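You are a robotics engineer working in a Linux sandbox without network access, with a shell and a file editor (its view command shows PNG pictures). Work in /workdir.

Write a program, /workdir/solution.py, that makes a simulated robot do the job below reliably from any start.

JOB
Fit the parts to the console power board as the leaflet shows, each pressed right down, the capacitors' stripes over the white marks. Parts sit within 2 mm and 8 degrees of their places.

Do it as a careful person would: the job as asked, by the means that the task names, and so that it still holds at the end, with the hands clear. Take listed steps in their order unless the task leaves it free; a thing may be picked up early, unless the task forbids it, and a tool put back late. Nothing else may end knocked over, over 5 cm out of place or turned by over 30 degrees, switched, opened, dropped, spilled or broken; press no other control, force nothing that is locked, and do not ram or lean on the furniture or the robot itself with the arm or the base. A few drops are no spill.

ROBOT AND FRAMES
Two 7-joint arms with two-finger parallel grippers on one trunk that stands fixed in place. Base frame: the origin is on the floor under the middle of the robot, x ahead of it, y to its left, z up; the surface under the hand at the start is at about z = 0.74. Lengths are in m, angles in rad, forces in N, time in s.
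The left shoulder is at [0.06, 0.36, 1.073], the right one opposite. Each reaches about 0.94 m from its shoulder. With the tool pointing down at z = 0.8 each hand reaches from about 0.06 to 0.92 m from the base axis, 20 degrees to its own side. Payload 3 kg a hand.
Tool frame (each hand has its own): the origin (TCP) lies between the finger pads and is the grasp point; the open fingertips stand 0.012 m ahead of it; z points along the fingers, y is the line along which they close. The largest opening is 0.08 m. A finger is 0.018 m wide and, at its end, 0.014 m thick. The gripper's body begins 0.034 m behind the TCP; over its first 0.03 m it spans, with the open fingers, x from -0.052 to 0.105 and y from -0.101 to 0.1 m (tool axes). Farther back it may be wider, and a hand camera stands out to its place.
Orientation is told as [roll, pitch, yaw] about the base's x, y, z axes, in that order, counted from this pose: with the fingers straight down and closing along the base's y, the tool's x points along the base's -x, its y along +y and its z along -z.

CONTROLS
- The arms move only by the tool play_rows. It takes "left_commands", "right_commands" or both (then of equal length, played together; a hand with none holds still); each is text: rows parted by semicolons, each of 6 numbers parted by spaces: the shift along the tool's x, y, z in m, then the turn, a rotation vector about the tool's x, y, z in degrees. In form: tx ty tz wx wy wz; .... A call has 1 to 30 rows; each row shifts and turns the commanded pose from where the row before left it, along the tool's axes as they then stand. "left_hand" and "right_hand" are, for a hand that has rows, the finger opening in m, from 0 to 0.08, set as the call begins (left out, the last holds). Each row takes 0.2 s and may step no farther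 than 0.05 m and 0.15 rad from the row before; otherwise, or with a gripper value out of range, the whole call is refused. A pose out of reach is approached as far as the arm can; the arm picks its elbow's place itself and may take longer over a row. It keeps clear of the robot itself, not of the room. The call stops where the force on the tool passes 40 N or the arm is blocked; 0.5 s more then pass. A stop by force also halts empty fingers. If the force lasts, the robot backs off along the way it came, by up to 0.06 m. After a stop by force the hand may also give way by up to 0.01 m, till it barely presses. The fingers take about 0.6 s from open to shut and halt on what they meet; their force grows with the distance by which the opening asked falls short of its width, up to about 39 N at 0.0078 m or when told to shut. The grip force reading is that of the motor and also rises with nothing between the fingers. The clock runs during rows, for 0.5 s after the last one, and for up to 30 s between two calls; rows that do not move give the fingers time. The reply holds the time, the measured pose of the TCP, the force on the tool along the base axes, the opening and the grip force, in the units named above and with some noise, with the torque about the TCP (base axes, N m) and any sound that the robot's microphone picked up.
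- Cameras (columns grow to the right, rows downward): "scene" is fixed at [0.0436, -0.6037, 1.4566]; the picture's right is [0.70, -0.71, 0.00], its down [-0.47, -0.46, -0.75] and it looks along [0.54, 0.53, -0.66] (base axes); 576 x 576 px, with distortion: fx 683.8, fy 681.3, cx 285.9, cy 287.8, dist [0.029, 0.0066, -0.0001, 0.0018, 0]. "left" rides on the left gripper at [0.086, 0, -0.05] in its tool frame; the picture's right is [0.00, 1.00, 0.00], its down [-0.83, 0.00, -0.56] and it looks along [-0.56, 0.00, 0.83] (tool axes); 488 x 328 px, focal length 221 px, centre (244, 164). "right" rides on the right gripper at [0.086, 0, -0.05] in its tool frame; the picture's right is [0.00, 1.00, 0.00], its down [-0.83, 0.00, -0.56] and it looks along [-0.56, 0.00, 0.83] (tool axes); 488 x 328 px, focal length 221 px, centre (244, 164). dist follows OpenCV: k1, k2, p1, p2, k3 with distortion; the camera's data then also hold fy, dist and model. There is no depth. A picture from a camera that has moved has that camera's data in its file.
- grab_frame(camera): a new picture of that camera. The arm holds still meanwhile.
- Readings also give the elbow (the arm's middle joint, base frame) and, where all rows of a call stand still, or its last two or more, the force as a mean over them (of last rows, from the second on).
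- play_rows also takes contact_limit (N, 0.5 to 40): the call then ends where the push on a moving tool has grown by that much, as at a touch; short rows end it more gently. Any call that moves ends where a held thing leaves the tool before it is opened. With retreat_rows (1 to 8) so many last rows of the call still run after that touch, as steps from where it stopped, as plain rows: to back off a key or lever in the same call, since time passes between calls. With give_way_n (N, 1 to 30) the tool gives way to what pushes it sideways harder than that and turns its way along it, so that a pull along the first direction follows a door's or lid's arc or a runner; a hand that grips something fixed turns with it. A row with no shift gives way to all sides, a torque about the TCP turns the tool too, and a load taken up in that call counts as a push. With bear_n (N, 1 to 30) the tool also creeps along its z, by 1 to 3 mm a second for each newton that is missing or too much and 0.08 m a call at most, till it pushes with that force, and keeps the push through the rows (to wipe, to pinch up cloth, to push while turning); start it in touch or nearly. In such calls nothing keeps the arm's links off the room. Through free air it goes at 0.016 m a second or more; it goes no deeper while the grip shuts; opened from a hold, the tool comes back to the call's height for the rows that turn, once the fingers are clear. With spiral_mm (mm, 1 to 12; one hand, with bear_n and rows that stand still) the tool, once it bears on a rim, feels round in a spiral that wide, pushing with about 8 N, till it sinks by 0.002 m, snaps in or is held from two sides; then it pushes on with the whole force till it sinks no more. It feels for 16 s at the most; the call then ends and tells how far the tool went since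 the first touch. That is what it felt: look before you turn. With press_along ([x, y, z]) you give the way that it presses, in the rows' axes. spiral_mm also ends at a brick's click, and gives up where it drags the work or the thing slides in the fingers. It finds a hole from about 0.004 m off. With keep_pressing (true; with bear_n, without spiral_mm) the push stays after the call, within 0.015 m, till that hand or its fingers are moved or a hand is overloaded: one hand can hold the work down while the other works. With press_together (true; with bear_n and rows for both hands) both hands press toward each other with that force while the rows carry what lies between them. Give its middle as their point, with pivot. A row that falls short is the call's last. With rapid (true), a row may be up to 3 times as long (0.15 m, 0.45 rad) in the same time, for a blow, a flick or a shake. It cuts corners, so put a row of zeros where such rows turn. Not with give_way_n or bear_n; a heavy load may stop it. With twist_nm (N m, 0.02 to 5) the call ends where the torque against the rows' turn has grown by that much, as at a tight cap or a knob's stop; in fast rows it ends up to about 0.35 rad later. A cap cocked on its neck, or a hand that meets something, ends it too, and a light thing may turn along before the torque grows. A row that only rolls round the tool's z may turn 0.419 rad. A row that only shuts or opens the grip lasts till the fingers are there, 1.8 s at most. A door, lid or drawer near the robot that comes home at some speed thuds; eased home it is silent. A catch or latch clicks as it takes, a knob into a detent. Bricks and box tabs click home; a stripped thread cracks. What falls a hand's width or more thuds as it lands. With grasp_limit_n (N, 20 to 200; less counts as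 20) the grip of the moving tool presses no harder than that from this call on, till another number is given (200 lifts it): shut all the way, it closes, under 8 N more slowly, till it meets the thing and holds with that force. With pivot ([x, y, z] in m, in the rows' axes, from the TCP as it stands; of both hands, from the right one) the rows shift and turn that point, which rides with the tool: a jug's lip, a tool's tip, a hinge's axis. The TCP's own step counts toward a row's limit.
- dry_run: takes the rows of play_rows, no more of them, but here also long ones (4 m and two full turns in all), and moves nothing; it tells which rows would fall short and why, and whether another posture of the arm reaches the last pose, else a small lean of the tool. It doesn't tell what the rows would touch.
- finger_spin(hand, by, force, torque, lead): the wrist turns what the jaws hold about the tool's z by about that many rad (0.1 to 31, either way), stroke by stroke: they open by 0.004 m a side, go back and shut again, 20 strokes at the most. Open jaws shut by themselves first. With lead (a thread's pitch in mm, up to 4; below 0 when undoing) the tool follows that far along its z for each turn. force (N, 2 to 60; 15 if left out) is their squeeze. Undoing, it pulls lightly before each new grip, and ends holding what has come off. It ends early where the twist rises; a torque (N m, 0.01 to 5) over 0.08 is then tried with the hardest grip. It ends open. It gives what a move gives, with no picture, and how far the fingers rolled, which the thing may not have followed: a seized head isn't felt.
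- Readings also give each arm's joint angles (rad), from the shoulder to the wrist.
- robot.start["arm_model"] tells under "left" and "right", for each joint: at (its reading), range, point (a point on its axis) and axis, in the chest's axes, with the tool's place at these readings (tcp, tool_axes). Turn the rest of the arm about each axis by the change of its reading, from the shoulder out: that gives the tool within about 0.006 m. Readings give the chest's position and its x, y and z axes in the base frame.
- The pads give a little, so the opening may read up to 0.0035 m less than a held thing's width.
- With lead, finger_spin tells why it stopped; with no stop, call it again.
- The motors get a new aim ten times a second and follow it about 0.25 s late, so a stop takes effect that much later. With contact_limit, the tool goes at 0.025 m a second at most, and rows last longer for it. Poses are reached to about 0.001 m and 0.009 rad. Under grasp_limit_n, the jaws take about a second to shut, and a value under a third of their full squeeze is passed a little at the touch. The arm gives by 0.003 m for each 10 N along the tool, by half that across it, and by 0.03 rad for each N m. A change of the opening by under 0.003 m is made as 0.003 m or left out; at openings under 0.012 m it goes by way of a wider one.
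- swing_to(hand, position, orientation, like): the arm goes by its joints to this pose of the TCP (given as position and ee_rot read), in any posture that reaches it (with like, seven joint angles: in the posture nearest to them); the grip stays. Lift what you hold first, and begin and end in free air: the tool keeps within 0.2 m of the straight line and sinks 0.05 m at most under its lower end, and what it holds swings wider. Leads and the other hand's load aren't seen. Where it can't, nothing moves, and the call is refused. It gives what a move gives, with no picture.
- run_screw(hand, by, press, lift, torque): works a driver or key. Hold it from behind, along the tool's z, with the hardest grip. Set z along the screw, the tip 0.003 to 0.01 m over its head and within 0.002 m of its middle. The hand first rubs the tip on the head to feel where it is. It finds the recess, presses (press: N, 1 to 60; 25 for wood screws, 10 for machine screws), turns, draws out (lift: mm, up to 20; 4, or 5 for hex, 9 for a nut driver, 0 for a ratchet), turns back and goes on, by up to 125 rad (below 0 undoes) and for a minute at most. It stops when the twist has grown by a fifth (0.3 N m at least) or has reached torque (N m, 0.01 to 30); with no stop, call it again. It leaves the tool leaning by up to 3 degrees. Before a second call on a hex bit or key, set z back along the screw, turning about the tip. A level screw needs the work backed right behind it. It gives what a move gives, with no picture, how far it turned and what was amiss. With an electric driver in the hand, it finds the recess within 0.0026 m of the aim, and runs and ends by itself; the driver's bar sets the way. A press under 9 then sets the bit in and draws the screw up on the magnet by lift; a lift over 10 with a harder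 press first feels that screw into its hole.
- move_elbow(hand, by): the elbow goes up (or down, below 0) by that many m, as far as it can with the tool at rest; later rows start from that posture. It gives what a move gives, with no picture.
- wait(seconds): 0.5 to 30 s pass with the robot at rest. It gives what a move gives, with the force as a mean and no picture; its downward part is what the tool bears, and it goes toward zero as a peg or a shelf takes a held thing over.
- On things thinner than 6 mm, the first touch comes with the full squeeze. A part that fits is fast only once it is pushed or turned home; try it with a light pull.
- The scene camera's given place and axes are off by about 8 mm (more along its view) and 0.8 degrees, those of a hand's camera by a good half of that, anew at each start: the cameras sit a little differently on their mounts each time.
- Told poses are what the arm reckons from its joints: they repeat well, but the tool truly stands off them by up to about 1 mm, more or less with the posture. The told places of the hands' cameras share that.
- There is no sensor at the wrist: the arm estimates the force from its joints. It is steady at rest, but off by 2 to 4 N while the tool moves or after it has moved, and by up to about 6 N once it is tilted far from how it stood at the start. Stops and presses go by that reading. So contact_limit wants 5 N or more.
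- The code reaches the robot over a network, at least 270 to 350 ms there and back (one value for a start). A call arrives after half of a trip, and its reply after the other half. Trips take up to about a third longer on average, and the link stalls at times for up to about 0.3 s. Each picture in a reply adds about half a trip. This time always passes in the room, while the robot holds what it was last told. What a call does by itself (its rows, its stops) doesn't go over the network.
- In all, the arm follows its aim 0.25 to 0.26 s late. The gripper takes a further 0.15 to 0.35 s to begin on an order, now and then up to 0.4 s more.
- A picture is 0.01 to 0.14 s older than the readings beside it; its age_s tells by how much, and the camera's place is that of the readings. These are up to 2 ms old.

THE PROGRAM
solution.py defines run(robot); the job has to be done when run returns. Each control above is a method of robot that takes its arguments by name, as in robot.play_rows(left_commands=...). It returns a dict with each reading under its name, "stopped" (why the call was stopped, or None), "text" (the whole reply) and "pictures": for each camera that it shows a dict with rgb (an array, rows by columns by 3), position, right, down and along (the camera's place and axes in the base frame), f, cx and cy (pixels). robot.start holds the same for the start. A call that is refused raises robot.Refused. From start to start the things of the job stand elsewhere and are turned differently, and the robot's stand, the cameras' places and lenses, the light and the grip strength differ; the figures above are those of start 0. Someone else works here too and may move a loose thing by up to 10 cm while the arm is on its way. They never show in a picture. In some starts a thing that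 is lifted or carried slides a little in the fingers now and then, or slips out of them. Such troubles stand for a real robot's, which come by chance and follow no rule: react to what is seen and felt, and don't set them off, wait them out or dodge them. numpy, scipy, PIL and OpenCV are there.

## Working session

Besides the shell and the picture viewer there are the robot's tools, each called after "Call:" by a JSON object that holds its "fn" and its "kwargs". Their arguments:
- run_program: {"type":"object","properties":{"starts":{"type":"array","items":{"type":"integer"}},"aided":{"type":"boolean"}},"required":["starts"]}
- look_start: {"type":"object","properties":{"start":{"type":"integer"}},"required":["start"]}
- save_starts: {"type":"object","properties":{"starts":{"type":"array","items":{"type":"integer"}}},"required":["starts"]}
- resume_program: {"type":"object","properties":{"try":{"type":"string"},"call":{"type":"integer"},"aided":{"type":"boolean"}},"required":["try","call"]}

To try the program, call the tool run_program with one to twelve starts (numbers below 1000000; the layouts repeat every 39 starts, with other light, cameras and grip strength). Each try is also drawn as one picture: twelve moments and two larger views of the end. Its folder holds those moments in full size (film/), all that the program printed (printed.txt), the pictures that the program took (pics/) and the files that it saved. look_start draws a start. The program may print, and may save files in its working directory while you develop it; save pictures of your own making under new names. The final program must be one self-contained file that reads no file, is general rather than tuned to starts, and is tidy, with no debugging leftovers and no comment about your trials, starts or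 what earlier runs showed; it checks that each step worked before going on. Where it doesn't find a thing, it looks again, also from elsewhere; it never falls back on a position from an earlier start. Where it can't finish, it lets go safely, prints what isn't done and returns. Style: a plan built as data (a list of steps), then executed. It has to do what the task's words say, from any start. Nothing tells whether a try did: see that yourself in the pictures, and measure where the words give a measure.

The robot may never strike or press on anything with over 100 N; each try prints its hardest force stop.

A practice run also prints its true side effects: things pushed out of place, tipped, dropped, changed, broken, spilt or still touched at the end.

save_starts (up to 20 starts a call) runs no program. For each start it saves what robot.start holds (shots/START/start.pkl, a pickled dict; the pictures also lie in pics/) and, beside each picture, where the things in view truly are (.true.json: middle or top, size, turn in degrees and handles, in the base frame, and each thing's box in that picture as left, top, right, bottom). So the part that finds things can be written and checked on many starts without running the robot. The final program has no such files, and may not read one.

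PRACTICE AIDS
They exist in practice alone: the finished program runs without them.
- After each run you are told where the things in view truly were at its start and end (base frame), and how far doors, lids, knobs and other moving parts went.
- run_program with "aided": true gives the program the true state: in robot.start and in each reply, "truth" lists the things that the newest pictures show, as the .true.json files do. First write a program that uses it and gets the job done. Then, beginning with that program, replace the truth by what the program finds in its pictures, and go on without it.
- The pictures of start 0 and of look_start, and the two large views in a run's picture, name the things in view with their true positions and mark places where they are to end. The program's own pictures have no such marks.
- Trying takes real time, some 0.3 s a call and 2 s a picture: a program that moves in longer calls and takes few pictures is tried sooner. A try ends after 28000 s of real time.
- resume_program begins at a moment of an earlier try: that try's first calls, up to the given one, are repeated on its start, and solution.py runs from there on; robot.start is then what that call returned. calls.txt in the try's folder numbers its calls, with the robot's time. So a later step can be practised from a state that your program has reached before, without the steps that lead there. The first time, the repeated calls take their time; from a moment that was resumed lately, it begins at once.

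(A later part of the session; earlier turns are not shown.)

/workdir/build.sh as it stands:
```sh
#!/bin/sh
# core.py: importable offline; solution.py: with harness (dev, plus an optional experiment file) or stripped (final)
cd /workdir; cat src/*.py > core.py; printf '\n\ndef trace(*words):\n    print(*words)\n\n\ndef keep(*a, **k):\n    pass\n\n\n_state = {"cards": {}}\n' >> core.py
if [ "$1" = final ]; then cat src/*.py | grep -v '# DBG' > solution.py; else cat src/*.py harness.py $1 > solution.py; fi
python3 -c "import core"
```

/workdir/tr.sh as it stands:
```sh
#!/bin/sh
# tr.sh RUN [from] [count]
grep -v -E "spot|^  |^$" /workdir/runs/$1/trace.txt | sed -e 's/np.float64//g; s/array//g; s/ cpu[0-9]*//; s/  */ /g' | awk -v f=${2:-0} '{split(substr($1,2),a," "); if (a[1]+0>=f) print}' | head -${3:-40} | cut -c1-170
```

Call:
{"fn": "resume_program", "kwargs": {"try": "027_start40", "call": 626, "aided": true}}

```text
start 40: the program ran to its end; ended at 1350 s after 40 calls; force stops 0; side effects: none; picture: runs/034_start40/film.png
truly, at the start (base frame, m): mains connector middle [0.356, 0.172, 0.751], turned 176.0 degrees; disc varistor middle [0.465, 0.23, 0.763], turned -90.0 degrees; film capacitor middle [0.656, -0.219, 0.753], turned 146.0 degrees; copper choke middle [0.432, 0.057, 0.758], turned 20.0 degrees; bridge rectifier middle [0.465, -0.15, 0.763], turned 90.0 degrees; large capacitor middle [0.494, 0.165, 0.759], turned -5.0 degrees; large capacitor middle [0.567, -0.292, 0.759], turned -56.0 degrees; transistor heat sink middle [0.393, 0.224, 0.756], turned 156.0 degrees; transformer middle [0.396, -0.173, 0.765], turned -141.0 degrees; small capacitor middle [0.604, 0.202, 0.756], turned -87.0 degrees; small capacitor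 middle [0.605, -0.18, 0.756], turned 15.0 degrees; small capacitor middle [0.461, 0.123, 0.756], turned 53.0 degrees; output connector middle [0.457, -0.298, 0.755], turned -161.0 degrees; leaflet middle [0.78, 0.01, 0.873], turned -90.0 degrees; console power board middle [0.565, 0.01, 0.757], turned -90.0 degrees; green job tray middle [0.525, 0.01, 0.767], turned -90.0 degrees
truly, at the end (base frame, m): mains connector middle [0.531, 0.106, 0.77], turned -90.0 degrees; disc varistor middle [0.569, 0.1, 0.772], turned -90.0 degrees; film capacitor middle [0.605, 0.098, 0.772], turned -90.0 degrees; copper choke middle [0.603, 0.054, 0.775], turned -90.0 degrees; bridge rectifier middle [0.567, 0.054, 0.772], turned -90.0 degrees; large capacitor middle [0.495, 0.165, 0.759], turned -5.0 degrees; large capacitor middle [0.567, -0.293, 0.759], turned -57.0 degrees; transistor heat sink middle [0.609, -0.002, 0.779], turned -90.0 degrees; transformer middle [0.561, -0.016, 0.777], turned -90.0 degrees; small capacitor middle [0.532, -0.058, 0.775], turned -90.0 degrees; small capacitor middle [0.601, -0.058, 0.775], turned -90.0 degrees; small capacitor middle [0.567, -0.058, 0.775], turned -90.0 degrees; output connector middle [0.567, -0.09, 0.77], turned -90.0 degrees; white parts box inner wall middle [0.472, -0.699, 0.741], turned to 0.0 degrees (shut 90.0, open 0.0); white parts box wall top middle [0.472, -0.725, 0.741], turned to -0.0 degrees (shut 90.0, open 0.0); white parts box front wall middle [0.472, -0.751, 0.741], turned to -0.0 degrees (shut 90.0, open 0.0)
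truly, parts that move: white parts box inner wall turns from 90 (shut) to 0 (open) degrees: 0 at the start, 0 to 0 on the way, 0 at the end; white parts box wall top turns from 90 (shut) to 0 (open) degrees: -0 at the start, -0 to -0 on the way, -0 at the end; white parts box front wall turns from 90 (shut) to 0 (open) degrees: -0 at the start, -0 to -0 on the way, -0 at the end
```

```bash
cd /workdir; R=$(ls runs | tail -1); ./tr.sh $R 0 400 | grep -v -E "mark|settle" | head -30| cut -c1-130; ./build.sh
```

```text
[1 1274s] meet [ -0. -60. 100.]
[12 1287s] spin 690 11 180 had 59 now 738
[12 1287s] ends 690 651 had 99 now 118
[12 1287s] measure [ 0.79 32.55 -0.28] [-0.09 -0.7 17.9 ] 230 0.36
[12 1287s] hand over [ 0. 3.5 29. ] [-1. 0. 0.] 1.0
[18 1308s] close in [ 0.09 -0.19 -0.32]
[19 1310s] grip 35.3 of 36.0
[27 1326s] slide 0.6 [-0.31 0.09 0.21] [-0.27 -2.19 0.19] 0.22
[27 1326s] board moved [ 0.33 0.35 -0.13] 3
[33 1335s] above [ 0.08 -0.37 8.95]
[34 1338s] reply: stopped in row 3 (right hand): it sank and bears again, or is held from two sides; the commanded pose is now t [
[34 1338s] pressed [0.58 0.33 1.25] [ 2.3 -1.3 1.1]
[37 1342s] board moved [-0.3 -0.07 0.07] 2
[37 1342s] FITTED Q1
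[40 1350s] end
```

```bash
cd /workdir && ./build.sh && rm -rf /tmp/src_035 && cp -r src /tmp/src_035
```

```text
(no output)
```

Call:
{"fn": "run_program", "kwargs": {"starts": [127,128,129,130,131,132,134,135,136,139,141,144], "aided": true}}

```text
start 127: the program ran to its end; ended at 1503 s after 806 calls; force stops 0; side effects: none; picture: runs/035_start127/film.png
truly, at the start (base frame, m): mains connector middle [0.597, 0.288, 0.757], turned 88.0 degrees; disc varistor middle [0.565, 0.23, 0.763], turned -90.0 degrees; film capacitor middle [0.739, -0.293, 0.753], turned 48.0 degrees; copper choke middle [0.498, 0.145, 0.758], turned -175.0 degrees; bridge rectifier middle [0.565, -0.15, 0.763], turned 90.0 degrees; large capacitor middle [0.682, 0.212, 0.759], turned 20.0 degrees; large capacitor middle [0.605, -0.253, 0.759], turned 0.0 degrees; transistor heat sink middle [0.492, -0.035, 0.756], turned 26.0 degrees; transformer middle [0.495, -0.19, 0.765], turned -25.0 degrees; small capacitor middle [0.739, 0.196, 0.756], turned 28.0 degrees; small capacitor middle [0.746, -0.22, 0.756], turned -35.0 degrees; small capacitor middle [0.546, 0.108, 0.756], turned 10.0 degrees; output connector middle [0.567, -0.308, 0.755], turned -101.0 degrees; console power board middle [0.665, 0.01, 0.757], turned -90.0 degrees; green job tray middle [0.625, 0.01, 0.767], turned -90.0 degrees; leaflet middle [0.88, 0.01, 0.873], turned -90.0 degrees
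truly, at the end (base frame, m): mains connector middle [0.63, 0.105, 0.771], turned -90.0 degrees; disc varistor middle [0.668, 0.099, 0.773], turned -90.0 degrees; film capacitor middle [0.704, 0.097, 0.772], turned -90.0 degrees; copper choke middle [0.702, 0.053, 0.775], turned -90.0 degrees; bridge rectifier middle [0.666, 0.053, 0.772], turned -90.0 degrees; large capacitor middle [0.631, 0.063, 0.781], turned -90.0 degrees; large capacitor middle [0.631, 0.025, 0.781], turned -90.0 degrees; transistor heat sink middle [0.709, -0.003, 0.779], turned -90.0 degrees; transformer middle [0.661, -0.017, 0.777], turned -90.0 degrees; small capacitor middle [0.633, -0.059, 0.775], turned -90.0 degrees; small capacitor middle [0.701, -0.059, 0.775], turned -90.0 degrees; small capacitor middle [0.667, -0.059, 0.775], turned -90.0 degrees; output connector middle [0.667, -0.091, 0.77], turned -90.0 degrees; white parts box inner wall middle [0.572, -0.699, 0.741], turned to 0.0 degrees (shut 90.0, open 0.0); white parts box wall top middle [0.572, -0.725, 0.741], turned to -0.0 degrees (shut 90.0, open 0.0); white parts box right front ear middle [0.463, -0.748, 0.741], turned to -0.0 degrees (shut 90.0, open 0.0)
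truly, parts that move: white parts box inner wall turns from 90 (shut) to 0 (open) degrees: 0 at the start, 0 to 0 on the way, 0 at the end; white parts box wall top turns from 90 (shut) to 0 (open) degrees: -0 at the start, -0 to -0 on the way, -0 at the end; white parts box right front ear turns from 90 (shut) to 0 (open) degrees: -0 at the start, -0 to -0 on the way, -0 at the end

start 128: the program ran to its end; ended at 1534 s after 785 calls; force stops 0; side effects: none; picture: runs/035_start128/film.png
truly, at the start (base frame, m): mains connector middle [0.65, 0.153, 0.757], turned -52.0 degrees; disc varistor middle [0.465, 0.23, 0.763], turned -90.0 degrees; film capacitor middle [0.627, -0.238, 0.753], turned 106.0 degrees; copper choke middle [0.483, 0.333, 0.758], turned 8.0 degrees; bridge rectifier middle [0.465, -0.15, 0.763], turned 90.0 degrees; large capacitor middle [0.503, 0.236, 0.759], turned -93.0 degrees; large capacitor middle [0.54, -0.282, 0.759], turned -65.0 degrees; transistor heat sink middle [0.46, 0.084, 0.756], turned 153.0 degrees; transformer middle [0.45, -0.048, 0.765], turned -107.0 degrees; small capacitor middle [0.628, 0.258, 0.756], turned 86.0 degrees; small capacitor middle [0.584, -0.162, 0.756], turned 33.0 degrees; small capacitor middle [0.425, 0.159, 0.756], turned -13.0 degrees; output connector middle [0.439, 0.006, 0.755], turned -120.0 degrees; leaflet middle [0.78, 0.01, 0.873], turned -90.0 degrees; console power board middle [0.565, 0.01, 0.757], turned -90.0 degrees; green job tray middle [0.525, 0.01, 0.767], turned -90.0 degrees
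truly, at the end (base frame, m): mains connector middle [0.531, 0.106, 0.771], turned -91.0 degrees; disc varistor middle [0.569, 0.099, 0.773], turned -91.0 degrees; film capacitor middle [0.605, 0.097, 0.772], turned 89.0 degrees; copper choke middle [0.603, 0.053, 0.775], turned -91.0 degrees; bridge rectifier middle [0.567, 0.053, 0.772], turned -91.0 degrees; large capacitor middle [0.53, 0.026, 0.781], turned -91.0 degrees; large capacitor middle [0.531, 0.064, 0.781], turned -91.0 degrees; transistor heat sink middle [0.609, -0.003, 0.779], turned -91.0 degrees; transformer middle [0.56, -0.016, 0.776], turned -91.0 degrees; small capacitor middle [0.6, -0.059, 0.775], turned -91.0 degrees; small capacitor middle [0.531, -0.058, 0.775], turned -91.0 degrees; small capacitor middle [0.566, -0.058, 0.776], turned -91.0 degrees; output connector middle [0.566, -0.09, 0.77], turned -91.0 degrees; white parts box inner wall middle [0.472, -0.7, 0.741], turned to 0.0 degrees (shut 90.0, open 0.0); white parts box wall top middle [0.472, -0.725, 0.741], turned to -0.0 degrees (shut 90.0, open 0.0); white parts box front wall middle [0.472, -0.751, 0.741], turned to -0.0 degrees (shut 90.0, open 0.0)
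truly, parts that move: white parts box inner wall turns from 90 (shut) to 0 (open) degrees: 0 at the start, 0 to 0 on the way, 0 at the end; white parts box front wall turns from 90 (shut) to 0 (open) degrees: -0 at the start, -0 to -0 on the way, -0 at the end; white parts box left front ear turns from 90 (shut) to 0 (open) degrees: -0 at the start, -0 to -0 on the way, -0 at the end; white parts box wall top turns from 90 (shut) to 0 (open) degrees: -0 at the start, -0 to -0 on the way, -0 at the end

start 129: the program ran to its end; ended at 1469 s after 744 calls; force stops 0; side effects: none; picture: runs/035_start129/film.png
truly, at the start (base frame, m): mains connector middle [0.613, 0.274, 0.757], turned -63.0 degrees; disc varistor middle [0.515, 0.18, 0.763], turned -90.0 degrees; film capacitor middle [0.725, -0.279, 0.753], turned -118.0 degrees; copper choke middle [0.664, 0.331, 0.75], turned -162.0 degrees; bridge rectifier middle [0.515, -0.2, 0.763], turned 90.0 degrees; large capacitor middle [0.532, 0.153, 0.759], turned -164.0 degrees; large capacitor middle [0.609, -0.305, 0.759], turned 84.0 degrees; transistor heat sink middle [0.556, 0.269, 0.756], turned -120.0 degrees; transformer middle [0.517, -0.341, 0.765], turned 34.0 degrees; small capacitor middle [0.659, 0.214, 0.756], turned -97.0 degrees; small capacitor middle [0.669, -0.238, 0.756], turned 69.0 degrees; small capacitor middle [0.453, 0.134, 0.756], turned 82.0 degrees; output connector middle [0.568, -0.319, 0.755], turned -137.0 degrees; leaflet middle [0.83, -0.04, 0.873], turned -90.0 degrees; console power board middle [0.615, -0.04, 0.757], turned -90.0 degrees; green job tray middle [0.575, -0.04, 0.767], turned -90.0 degrees
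truly, at the end (base frame, m): mains connector middle [0.581, 0.057, 0.771], turned -90.0 degrees; disc varistor middle [0.619, 0.051, 0.773], turned -90.0 degrees; film capacitor middle [0.655, 0.049, 0.772], turned -90.0 degrees; bridge rectifier middle [0.617, 0.005, 0.772], turned -90.0 degrees; large capacitor middle [0.582, -0.024, 0.781], turned -90.0 degrees; large capacitor middle [0.582, 0.015, 0.781], turned -90.0 degrees; transistor heat sink middle [0.66, -0.051, 0.779], turned -90.0 degrees; transformer middle [0.611, -0.065, 0.777], turned -90.0 degrees; small capacitor middle [0.651, -0.107, 0.775], turned -90.0 degrees; small capacitor middle [0.583, -0.107, 0.775], turned -90.0 degrees; small capacitor middle [0.618, -0.107, 0.775], turned -90.0 degrees; output connector middle [0.618, -0.139, 0.769], turned -90.0 degrees; white parts box inner wall middle [0.522, -0.749, 0.741], turned to 0.0 degrees (shut 90.0, open 0.0); white parts box wall top middle [0.522, -0.775, 0.741], turned to -0.0 degrees (shut 90.0, open 0.0); white parts box front wall middle [0.522, -0.801, 0.741], turned to -0.0 degrees (shut 90.0, open 0.0)
truly, parts that move: white parts box inner wall turns from 90 (shut) to 0 (open) degrees: 0 at the start, 0 to 0 on the way, 0 at the end; white parts box wall top turns from 90 (shut) to 0 (open) degrees: -0 at the start, -0 to -0 on the way, -0 at the end; white parts box front wall turns from 90 (shut) to 0 (open) degrees: -0 at the start, -0 to -0 on the way, -0 at the end

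start 130: the program ran to its end; ended at 1255 s after 646 calls; force stops 0; side effects: none; picture: runs/035_start130/film.png
truly, at the start (base frame, m): mains connector middle [0.281, 0.219, 0.757], turned -179.0 degrees; disc varistor middle [0.365, 0.18, 0.763], turned -90.0 degrees; film capacitor middle [0.505, -0.26, 0.763], turned 0.0 degrees; copper choke middle [0.354, 0.053, 0.758], turned 170.0 degrees; bridge rectifier middle [0.365, -0.2, 0.763], turned 90.0 degrees; large capacitor middle [0.43, 0.232, 0.759], turned 5.0 degrees; large capacitor middle [0.482, -0.297, 0.759], turned 17.0 degrees; transistor heat sink middle [0.333, 0.114, 0.758], turned -108.0 degrees; transformer middle [0.34, -0.106, 0.765], turned 65.0 degrees; small capacitor middle [0.529, 0.202, 0.756], turned 17.0 degrees; small capacitor middle [0.505, -0.2, 0.766], turned -90.0 degrees; small capacitor middle [0.286, 0.108, 0.756], turned 46.0 degrees; output connector middle [0.539, -0.302, 0.755], turned 80.0 degrees; console power board middle [0.465, -0.04, 0.757], turned -90.0 degrees; leaflet middle [0.683, -0.014, 0.873], turned -90.0 degrees; green job tray middle [0.425, -0.04, 0.767], turned -90.0 degrees
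truly, at the end (base frame, m): mains connector middle [0.431, 0.057, 0.771], turned -90.0 degrees; disc varistor middle [0.469, 0.05, 0.772], turned -90.0 degrees; film capacitor middle [0.505, 0.049, 0.772], turned -90.0 degrees; copper choke middle [0.503, 0.005, 0.775], turned -90.0 degrees; bridge rectifier middle [0.467, 0.005, 0.772], turned -90.0 degrees; large capacitor middle [0.431, -0.023, 0.781], turned -90.0 degrees; large capacitor middle [0.431, 0.015, 0.781], turned -90.0 degrees; transistor heat sink middle [0.509, -0.051, 0.779], turned -90.0 degrees; transformer middle [0.461, -0.065, 0.777], turned -90.0 degrees; small capacitor middle [0.433, -0.107, 0.775], turned -90.0 degrees; small capacitor middle [0.467, -0.107, 0.775], turned -90.0 degrees; small capacitor middle [0.501, -0.107, 0.775], turned -90.0 degrees; output connector middle [0.467, -0.139, 0.769], turned -90.0 degrees; door lever middle [0.822, 0.662, 1.021], turned to -0.0 degrees (shut 0.0, open 40.0); white parts box inner wall middle [0.372, -0.75, 0.741], turned to 0.0 degrees (shut 90.0, open 0.0); white parts box left front ear middle [0.481, -0.798, 0.741], turned to -0.0 degrees (shut 90.0, open 0.0)
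truly, parts that move: door lever turns from 0 (shut) to 40 (open) degrees: -0 at the start, -0 to -0 on the way, -0 at the end; white parts box inner wall turns from 90 (shut) to 0 (open) degrees: 0 at the start, 0 to 0 on the way, 0 at the end; white parts box left front ear turns from 90 (shut) to 0 (open) degrees: -0 at the start, -0 to -0 on the way, -0 at the end

start 131: the program ran to its end; ended at 1302 s after 669 calls; force stops 0; side effects: none; picture: runs/035_start131/film.png
truly, at the start (base frame, m): mains connector middle [0.592, 0.265, 0.752], turned 82.0 degrees; disc varistor middle [0.465, 0.13, 0.763], turned -90.0 degrees; film capacitor middle [0.632, -0.317, 0.753], turned 71.0 degrees; copper choke middle [0.385, 0.162, 0.758], turned 178.0 degrees; bridge rectifier middle [0.465, -0.25, 0.763], turned 90.0 degrees; large capacitor middle [0.495, 0.21, 0.759], turned -70.0 degrees; large capacitor middle [0.508, -0.314, 0.759], turned -179.0 degrees; transistor heat sink middle [0.427, 0.057, 0.756], turned 122.0 degrees; transformer middle [0.395, -0.291, 0.765], turned -64.0 degrees; small capacitor middle [0.605, 0.13, 0.766], turned 90.0 degrees; small capacitor middle [0.651, -0.253, 0.756], turned -52.0 degrees; small capacitor middle [0.363, 0.109, 0.751], turned 150.0 degrees; output connector middle [0.655, -0.209, 0.755], turned 4.0 degrees; console power board middle [0.565, -0.09, 0.757], turned -90.0 degrees; leaflet middle [0.78, -0.09, 0.873], turned -90.0 degrees; green job tray middle [0.525, -0.09, 0.767], turned -90.0 degrees
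truly, at the end (base frame, m): mains connector middle [0.532, 0.006, 0.771], turned -90.0 degrees; disc varistor middle [0.57, -0.001, 0.772], turned -90.0 degrees; film capacitor middle [0.606, -0.003, 0.772], turned -90.0 degrees; copper choke middle [0.604, -0.047, 0.775], turned -90.0 degrees; bridge rectifier middle [0.568, -0.047, 0.772], turned -90.0 degrees; large capacitor middle [0.532, -0.036, 0.781], turned -90.0 degrees; large capacitor middle [0.532, -0.074, 0.781], turned -90.0 degrees; transistor heat sink middle [0.61, -0.103, 0.779], turned -90.0 degrees; transformer middle [0.562, -0.117, 0.776], turned -90.0 degrees; small capacitor middle [0.567, -0.159, 0.775], turned -90.0 degrees; small capacitor middle [0.534, -0.158, 0.775], turned -90.0 degrees; small capacitor middle [0.601, -0.159, 0.775], turned -90.0 degrees; output connector middle [0.567, -0.191, 0.77], turned -90.0 degrees; white parts box inner wall middle [0.472, -0.799, 0.741], turned to 0.0 degrees (shut 90.0, open 0.0); console power board middle [0.566, -0.091, 0.757], turned -90.0 degrees
truly, parts that move: white parts box inner wall turns from 90 (shut) to 0 (open) degrees: 0 at the start, 0 to 0 on the way, 0 at the end

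start 132: the program ran to its end; ended at 1211 s after 659 calls; force stops 0; side effects: none; picture: runs/035_start132/film.png
truly, at the start (base frame, m): mains connector middle [0.383, -0.029, 0.757], turned -43.0 degrees; disc varistor middle [0.415, 0.13, 0.763], turned -90.0 degrees; film capacitor middle [0.571, -0.382, 0.753], turned -164.0 degrees; copper choke middle [0.472, 0.083, 0.766], turned -126.0 degrees; bridge rectifier middle [0.415, -0.25, 0.763], turned 90.0 degrees; large capacitor middle [0.526, 0.082, 0.759], turned 156.0 degrees; large capacitor middle [0.405, -0.362, 0.759], turned 33.0 degrees; transistor heat sink middle [0.389, 0.218, 0.756], turned 34.0 degrees; transformer middle [0.377, -0.083, 0.765], turned -82.0 degrees; small capacitor middle [0.58, 0.166, 0.756], turned 90.0 degrees; small capacitor middle [0.606, -0.29, 0.756], turned -30.0 degrees; small capacitor middle [0.355, 0.054, 0.756], turned 107.0 degrees; output connector middle [0.501, -0.366, 0.755], turned 144.0 degrees; console power board middle [0.515, -0.09, 0.757], turned -90.0 degrees; leaflet middle [0.73, -0.09, 0.873], turned -90.0 degrees; green job tray middle [0.475, -0.09, 0.767], turned -90.0 degrees
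truly, at the end (base frame, m): mains connector middle [0.481, 0.006, 0.771], turned -90.0 degrees; disc varistor middle [0.519, 0.0, 0.772], turned -90.0 degrees; film capacitor middle [0.555, -0.002, 0.772], turned -90.0 degrees; copper choke middle [0.553, -0.046, 0.775], turned -90.0 degrees; bridge rectifier middle [0.517, -0.046, 0.772], turned -90.0 degrees; large capacitor middle [0.481, -0.074, 0.781], turned -90.0 degrees; large capacitor middle [0.481, -0.036, 0.781], turned -90.0 degrees; transistor heat sink middle [0.559, -0.102, 0.779], turned -90.0 degrees; transformer middle [0.511, -0.116, 0.777], turned -90.0 degrees; small capacitor middle [0.551, -0.158, 0.775], turned -90.0 degrees; small capacitor middle [0.483, -0.158, 0.775], turned -90.0 degrees; small capacitor middle [0.518, -0.158, 0.775], turned -90.0 degrees; output connector middle [0.518, -0.19, 0.769], turned -90.0 degrees; console power board middle [0.515, -0.09, 0.757], turned -90.0 degrees; white parts box inner wall middle [0.422, -0.8, 0.741], turned to 0.0 degrees (shut 90.0, open 0.0)
truly, parts that move: white parts box inner wall turns from 90 (shut) to 0 (open) degrees: 0 at the start, 0 to 0 on the way, 0 at the end

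start 134: the program ran to its end; ended at 885 s after 1050 calls; force stops 0; side effects: none; picture: runs/035_start134/film.png
truly, at the start (base frame, m): mains connector middle [0.531, 0.361, 0.749], turned -101.0 degrees; disc varistor middle [0.365, 0.23, 0.763], turned -90.0 degrees; film capacitor middle [0.554, -0.267, 0.753], turned 43.0 degrees; copper choke middle [0.423, 0.318, 0.758], turned 122.0 degrees; bridge rectifier middle [0.365, -0.15, 0.763], turned 90.0 degrees; large capacitor middle [0.382, 0.193, 0.759], turned -144.0 degrees; large capacitor middle [0.423, -0.265, 0.759], turned -87.0 degrees; transistor heat sink middle [0.268, 0.047, 0.754], turned -175.0 degrees; transformer middle [0.37, -0.305, 0.765], turned -81.0 degrees; small capacitor middle [0.54, 0.202, 0.756], turned 168.0 degrees; small capacitor middle [0.487, -0.173, 0.756], turned 13.0 degrees; small capacitor middle [0.36, 0.065, 0.756], turned 51.0 degrees; output connector middle [0.349, -0.253, 0.755], turned 3.0 degrees; leaflet middle [0.68, 0.01, 0.873], turned -90.0 degrees; console power board middle [0.465, 0.01, 0.757], turned -90.0 degrees; green job tray middle [0.425, 0.01, 0.767], turned -90.0 degrees
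truly, at the end (base frame, m): mains connector middle [0.431, 0.106, 0.77], turned -90.0 degrees; disc varistor middle [0.365, 0.23, 0.763], turned -90.0 degrees; film capacitor middle [0.324, -0.015, 0.753], turned 0.0 degrees; copper choke middle [0.423, 0.318, 0.758], turned 122.0 degrees; bridge rectifier middle [0.365, -0.15, 0.763], turned 90.0 degrees; large capacitor middle [0.382, 0.193, 0.759], turned -144.0 degrees; transistor heat sink middle [0.268, 0.047, 0.754], turned -176.0 degrees; small capacitor middle [0.54, 0.202, 0.756], turned 168.0 degrees; small capacitor middle [0.36, 0.065, 0.756], turned 51.0 degrees; output connector middle [0.467, -0.09, 0.769], turned -90.0 degrees; green job tray middle [0.425, 0.01, 0.767], turned -90.0 degrees; console power board middle [0.465, 0.01, 0.757], turned -90.0 degrees; leaflet middle [0.68, 0.01, 0.873], turned -90.0 degrees
truly, parts that move: white parts box inner wall turns from 90 (shut) to 0 (open) degrees: 0 at the start, 0 to 0 on the way, 0 at the end
e "solution.py", line 2822, in call
    raise RuntimeError("call budget")
RuntimeError: call budget

start 135: the program ran to its end; ended at 1331 s after 701 calls; force stops 0; side effects: none; picture: runs/035_start135/film.png
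truly, at the start (base frame, m): mains connector middle [0.605, 0.176, 0.757], turned 1.0 degrees; disc varistor middle [0.415, 0.23, 0.763], turned -90.0 degrees; film capacitor middle [0.605, -0.294, 0.753], turned -64.0 degrees; copper choke middle [0.372, 0.171, 0.758], turned 36.0 degrees; bridge rectifier middle [0.415, -0.15, 0.763], turned 90.0 degrees; large capacitor middle [0.531, 0.223, 0.759], turned -178.0 degrees; large capacitor middle [0.45, -0.231, 0.759], turned -166.0 degrees; transistor heat sink middle [0.45, 0.353, 0.753], turned 175.0 degrees; transformer middle [0.371, -0.257, 0.765], turned -163.0 degrees; small capacitor middle [0.584, 0.218, 0.756], turned 77.0 degrees; small capacitor middle [0.606, -0.16, 0.756], turned -137.0 degrees; small capacitor middle [0.415, 0.17, 0.766], turned -180.0 degrees; output connector middle [0.374, 0.088, 0.755], turned 111.0 degrees; leaflet middle [0.73, 0.01, 0.873], turned -90.0 degrees; console power board middle [0.515, 0.01, 0.757], turned -90.0 degrees; green job tray middle [0.475, 0.01, 0.767], turned -90.0 degrees
truly, at the end (base frame, m): mains connector middle [0.479, 0.103, 0.771], turned -90.0 degrees; disc varistor middle [0.517, 0.097, 0.772], turned -90.0 degrees; film capacitor middle [0.553, 0.095, 0.772], turned -90.0 degrees; copper choke middle [0.552, 0.051, 0.775], turned -90.0 degrees; bridge rectifier middle [0.516, 0.051, 0.772], turned -90.0 degrees; large capacitor middle [0.48, 0.022, 0.781], turned -90.0 degrees; large capacitor middle [0.479, 0.061, 0.78], turned -90.0 degrees; transistor heat sink middle [0.558, -0.005, 0.779], turned -90.0 degrees; transformer middle [0.51, -0.019, 0.777], turned -90.0 degrees; small capacitor middle [0.483, -0.061, 0.775], turned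 -90.0 degrees; small capacitor middle [0.551, -0.061, 0.775], turned -90.0 degrees; small capacitor middle [0.516, -0.061, 0.775], turned -90.0 degrees; output connector middle [0.516, -0.093, 0.769], turned -90.0 degrees; white parts box inner wall middle [0.422, -0.7, 0.741], turned to 0.0 degrees (shut 90.0, open 0.0); white parts box wall top middle [0.422, -0.725, 0.741], turned to -0.0 degrees (shut 90.0, open 0.0); white parts box left front ear middle [0.531, -0.748, 0.741], turned to -0.0 degrees (shut 90.0, open 0.0)
truly, parts that move: white parts box inner wall turns from 90 (shut) to 0 (open) degrees: 0 at the start, 0 to 0 on the way, 0 at the end; white parts box wall top turns from 90 (shut) to 0 (open) degrees: -0 at the start, -0 to -0 on the way, -0 at the end; white parts box left front ear turns from 90 (shut) to 0 (open) degrees: -0 at the start, -0 to -0 on the way, -0 at the end

start 136: the program ran to its end; ended at 1802 s after 922 calls; force stops 0; side effects: none; picture: runs/035_start136/film.png
truly, at the start (base frame, m): mains connector middle [0.532, 0.349, 0.754], turned 86.0 degrees; disc varistor middle [0.415, 0.23, 0.763], turned -90.0 degrees; film capacitor middle [0.581, -0.288, 0.753], turned -91.0 degrees; copper choke middle [0.482, 0.328, 0.758], turned 15.0 degrees; bridge rectifier middle [0.415, -0.15, 0.763], turned 90.0 degrees; large capacitor middle [0.433, 0.222, 0.759], turned 178.0 degrees; large capacitor middle [0.505, -0.246, 0.759], turned -33.0 degrees; transistor heat sink middle [0.349, 0.047, 0.756], turned -4.0 degrees; transformer middle [0.38, -0.004, 0.765], turned 128.0 degrees; small capacitor middle [0.515, 0.24, 0.756], turned 178.0 degrees; small capacitor middle [0.547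, -0.171, 0.756], turned 75.0 degrees; small capacitor middle [0.399, 0.117, 0.756], turned 96.0 degrees; output connector middle [0.46, -0.164, 0.757], turned -179.0 degrees; leaflet middle [0.73, 0.01, 0.873], turned -90.0 degrees; console power board middle [0.515, 0.01, 0.757], turned -90.0 degrees; green job tray middle [0.475, 0.01, 0.767], turned -90.0 degrees
truly, at the end (base frame, m): mains connector middle [0.481, 0.106, 0.771], turned -90.0 degrees; disc varistor middle [0.519, 0.1, 0.773], turned -90.0 degrees; film capacitor middle [0.555, 0.098, 0.772], turned -90.0 degrees; copper choke middle [0.554, 0.055, 0.775], turned -90.0 degrees; bridge rectifier middle [0.517, 0.054, 0.772], turned -90.0 degrees; large capacitor middle [0.482, 0.026, 0.781], turned -90.0 degrees; large capacitor middle [0.482, 0.065, 0.781], turned -90.0 degrees; transistor heat sink middle [0.56, -0.001, 0.779], turned -90.0 degrees; transformer middle [0.511, -0.015, 0.777], turned -90.0 degrees; small capacitor middle [0.552, -0.057, 0.775], turned -90.0 degrees; small capacitor middle [0.483, -0.057, 0.775], turned -90.0 degrees; small capacitor middle [0.518, -0.057, 0.775], turned -90.0 degrees; output connector middle [0.517, -0.089, 0.77], turned -90.0 degrees; white parts box inner wall middle [0.422, -0.7, 0.741], turned to 0.0 degrees (shut 90.0, open 0.0); white parts box wall top middle [0.422, -0.725, 0.741], turned to -0.0 degrees (shut 90.0, open 0.0); white parts box left front ear middle [0.531, -0.748, 0.741], turned to -0.0 degrees (shut 90.0, open 0.0)
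truly, parts that move: white parts box inner wall turns from 90 (shut) to 0 (open) degrees: 0 at the start, 0 to 0 on the way, 0 at the end; white parts box wall top turns from 90 (shut) to 0 (open) degrees: -0 at the start, -0 to -0 on the way, -0 at the end; white parts box left front ear turns from 90 (shut) to 0 (open) degrees: -0 at the start, -0 to -0 on the way, -0 at the end

start 139: the program ran to its end; ended at 1614 s after 791 calls; force stops 0; side effects: none; picture: runs/035_start139/film.png
truly, at the start (base frame, m): mains connector middle [0.578, 0.237, 0.757], turned 67.0 degrees; disc varistor middle [0.565, 0.13, 0.763], turned -90.0 degrees; film capacitor middle [0.694, -0.277, 0.756], turned -47.0 degrees; copper choke middle [0.515, 0.208, 0.758], turned -155.0 degrees; bridge rectifier middle [0.565, -0.25, 0.763], turned 90.0 degrees; large capacitor middle [0.592, 0.174, 0.759], turned -11.0 degrees; large capacitor middle [0.672, -0.328, 0.759], turned -37.0 degrees; transistor heat sink middle [0.475, -0.178, 0.756], turned 132.0 degrees; transformer middle [0.531, -0.082, 0.765], turned -96.0 degrees; small capacitor middle [0.756, 0.093, 0.756], turned -35.0 degrees; small capacitor middle [0.705, -0.25, 0.766], turned -90.0 degrees; small capacitor middle [0.5, 0.015, 0.756], turned -25.0 degrees; output connector middle [0.483, -0.305, 0.755], turned -38.0 degrees; green job tray middle [0.625, -0.09, 0.767], turned -90.0 degrees; console power board middle [0.665, -0.09, 0.757], turned -90.0 degrees
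truly, at the end (base frame, m): mains connector middle [0.631, 0.006, 0.771], turned -90.0 degrees; disc varistor middle [0.669, -0.001, 0.772], turned -90.0 degrees; film capacitor middle [0.705, -0.002, 0.772], turned -90.0 degrees; copper choke middle [0.704, -0.046, 0.775], turned -90.0 degrees; bridge rectifier middle [0.667, -0.046, 0.772], turned -90.0 degrees; large capacitor middle [0.631, -0.036, 0.781], turned -90.0 degrees; large capacitor middle [0.631, -0.074, 0.781], turned -90.0 degrees; transistor heat sink middle [0.71, -0.102, 0.779], turned -90.0 degrees; transformer middle [0.662, -0.116, 0.776], turned -90.0 degrees; small capacitor middle [0.633, -0.158, 0.775], turned -90.0 degrees; small capacitor middle [0.668, -0.158, 0.775], turned -90.0 degrees; small capacitor middle [0.702, -0.158, 0.775], turned -90.0 degrees; output connector middle [0.668, -0.19, 0.77], turned -90.0 degrees; white parts box inner wall middle [0.572, -0.799, 0.741], turned to 0.0 degrees (shut 90.0, open 0.0)
truly, parts that move: white parts box inner wall turns from 90 (shut) to 0 (open) degrees: 0 at the start, 0 to 0 on the way, 0 at the end

start 141: the program ran to its end; ended at 1376 s after 713 calls; force stops 0; side effects: none; picture: runs/035_start141/film.png
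truly, at the start (base frame, m): mains connector middle [0.536, 0.359, 0.749], turned 85.0 degrees; disc varistor middle [0.415, 0.23, 0.763], turned -90.0 degrees; film capacitor middle [0.532, -0.18, 0.753], turned -103.0 degrees; copper choke middle [0.622, 0.355, 0.753], turned -12.0 degrees; bridge rectifier middle [0.415, -0.15, 0.763], turned 90.0 degrees; large capacitor middle [0.456, 0.217, 0.759], turned -175.0 degrees; large capacitor middle [0.472, -0.184, 0.759], turned -90.0 degrees; transistor heat sink middle [0.503, 0.307, 0.756], turned 15.0 degrees; transformer middle [0.402, 0.006, 0.765], turned 58.0 degrees; small capacitor middle [0.648, 0.269, 0.748], turned 1.0 degrees; small capacitor middle [0.599, -0.159, 0.756], turned 140.0 degrees; small capacitor middle [0.415, 0.138, 0.756], turned -158.0 degrees; output connector middle [0.392, -0.096, 0.755], turned 70.0 degrees; leaflet middle [0.73, 0.01, 0.873], turned -90.0 degrees; console power board middle [0.515, 0.01, 0.757], turned -90.0 degrees; green job tray middle [0.475, 0.01, 0.767], turned -90.0 degrees
truly, at the end (base frame, m): mains connector middle [0.482, 0.1, 0.77], turned -91.0 degrees; disc varistor middle [0.52, 0.094, 0.772], turned -91.0 degrees; film capacitor middle [0.556, 0.091, 0.772], turned -91.0 degrees; copper choke middle [0.553, 0.047, 0.775], turned -91.0 degrees; bridge rectifier middle [0.517, 0.048, 0.772], turned -91.0 degrees; large capacitor middle [0.481, 0.02, 0.781], turned -91.0 degrees; large capacitor middle [0.481, 0.058, 0.781], turned -91.0 degrees; transistor heat sink middle [0.558, -0.009, 0.779], turned -91.0 degrees; transformer middle [0.51, -0.022, 0.777], turned -91.0 degrees; small capacitor middle [0.481, -0.064, 0.775], turned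 -91.0 degrees; small capacitor middle [0.549, -0.065, 0.775], turned -91.0 degrees; small capacitor middle [0.515, -0.064, 0.775], turned -91.0 degrees; output connector middle [0.515, -0.096, 0.769], turned -91.0 degrees; white parts box inner wall middle [0.422, -0.7, 0.741], turned to 0.0 degrees (shut 90.0, open 0.0); white parts box wall top middle [0.422, -0.725, 0.741], turned to -0.0 degrees (shut 90.0, open 0.0); white parts box left front ear middle [0.531, -0.748, 0.741], turned to -0.0 degrees (shut 90.0, open 0.0)
truly, parts that move: white parts box inner wall turns from 90 (shut) to 0 (open) degrees: 0 at the start, 0 to 0 on the way, 0 at the end; white parts box wall top turns from 90 (shut) to 0 (open) degrees: -0 at the start, -0 to -0 on the way, -0 at the end; white parts box left front ear turns from 90 (shut) to 0 (open) degrees: -0 at the start, -0 to -0 on the way, -0 at the end

start 144: the program ran to its end; ended at 1821 s after 945 calls; force stops 2, the hardest at 40 N; side effects: none; picture: runs/035_start144/film.png
truly, at the start (base frame, m): mains connector middle [0.381, 0.185, 0.757], turned -163.0 degrees; disc varistor middle [0.365, 0.13, 0.763], turned -90.0 degrees; film capacitor middle [0.505, -0.282, 0.753], turned -179.0 degrees; copper choke middle [0.344, -0.045, 0.758], turned -109.0 degrees; bridge rectifier middle [0.365, -0.25, 0.763], turned 90.0 degrees; large capacitor middle [0.455, 0.237, 0.759], turned -46.0 degrees; large capacitor middle [0.461, -0.284, 0.759], turned -89.0 degrees; transistor heat sink middle [0.29, 0.088, 0.756], turned -134.0 degrees; transformer middle [0.541, -0.374, 0.765], turned 126.0 degrees; small capacitor middle [0.543, 0.234, 0.756], turned -85.0 degrees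; small capacitor middle [0.551, -0.259, 0.756], turned -113.0 degrees; small capacitor middle [0.413, 0.049, 0.757], turned -111.0 degrees; output connector middle [0.259, -0.184, 0.75], turned 168.0 degrees; console power board middle [0.465, -0.09, 0.757], turned -90.0 degrees; leaflet middle [0.68, -0.09, 0.873], turned -90.0 degrees; green job tray middle [0.425, -0.09, 0.767], turned -90.0 degrees
truly, at the end (base frame, m): mains connector middle [0.431, 0.006, 0.77], turned -90.0 degrees; disc varistor middle [0.469, -0.001, 0.772], turned -90.0 degrees; film capacitor middle [0.505, -0.002, 0.772], turned -90.0 degrees; copper choke middle [0.503, -0.046, 0.775], turned -90.0 degrees; bridge rectifier middle [0.467, -0.046, 0.772], turned -90.0 degrees; large capacitor middle [0.431, -0.036, 0.781], turned -90.0 degrees; large capacitor middle [0.431, -0.074, 0.781], turned -90.0 degrees; transistor heat sink middle [0.509, -0.102, 0.779], turned -90.0 degrees; transformer middle [0.461, -0.116, 0.777], turned -90.0 degrees; small capacitor middle [0.467, -0.158, 0.775], turned -90.0 degrees; small capacitor middle [0.433, -0.158, 0.775], turned -90.0 degrees; small capacitor middle [0.501, -0.158, 0.775], turned -90.0 degrees; output connector middle [0.467, -0.19, 0.77], turned -90.0 degrees; console power board middle [0.465, -0.09, 0.757], turned -90.0 degrees; leaflet middle [0.68, -0.087, 0.873], turned -90.0 degrees
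truly, parts that move: door lever turns from 0 (shut) to 40 (open) degrees: -0 at the start, -0 to -0 on the way, -0 at the end
```

```bash
cd /workdir && export OMP_NUM_THREADS=1 OPENBLAS_NUM_THREADS=1 && cat rt.sh tr.sh && ./rt.sh 035_start134 200 60
```

```text
#!/bin/sh
# troubles of runs
for d in runs/$1*; do echo "== $d $(tail -1 $d/trace.txt | cut -c1-30)"; grep -E "TROUBLE|GAVE|search|combed|\] push|inspect|Error|no view|board again|pressed again|clear away|\]   or .*True" $d/trace.txt | sed -E 's/np.float64//g; s/array//g; s/ [0-9]+s cpu[0-9]*//; s/([0-9])\.[0-9]{3,}/\1/g; s/  +/ /g' | cut -c1-${2:-100} | uniq -f1 | head -${3:-25}; done
#!/bin/sh
# tr.sh RUN [from] [count]
grep -v -E "spot|^  |^$" /workdir/runs/$1/trace.txt | sed -e 's/np.float64//g; s/array//g; s/ cpu[0-9]*//; s/  */ /g' | awk -v f=${2:-0} '{split(substr($1,2),a," "); if (a[1]+0>=f) print}' | head -${3:-40} | cut -c1-170
== runs/035_start134 [1051 558s cpu100] end
[75] push right [-36.99 33.64 0. ] ((-132), ([-0.18, -0.19, 0. ])) 0.08 False
[260] TROUBLE the part sits otherwise in the fingers than was planned
[346] no view: the right hand cannot get away
 return self.fetch(planner, parts) if parts else self.search_table(planner.name)
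 raise RuntimeError("call budget")
RuntimeError: call budget
```

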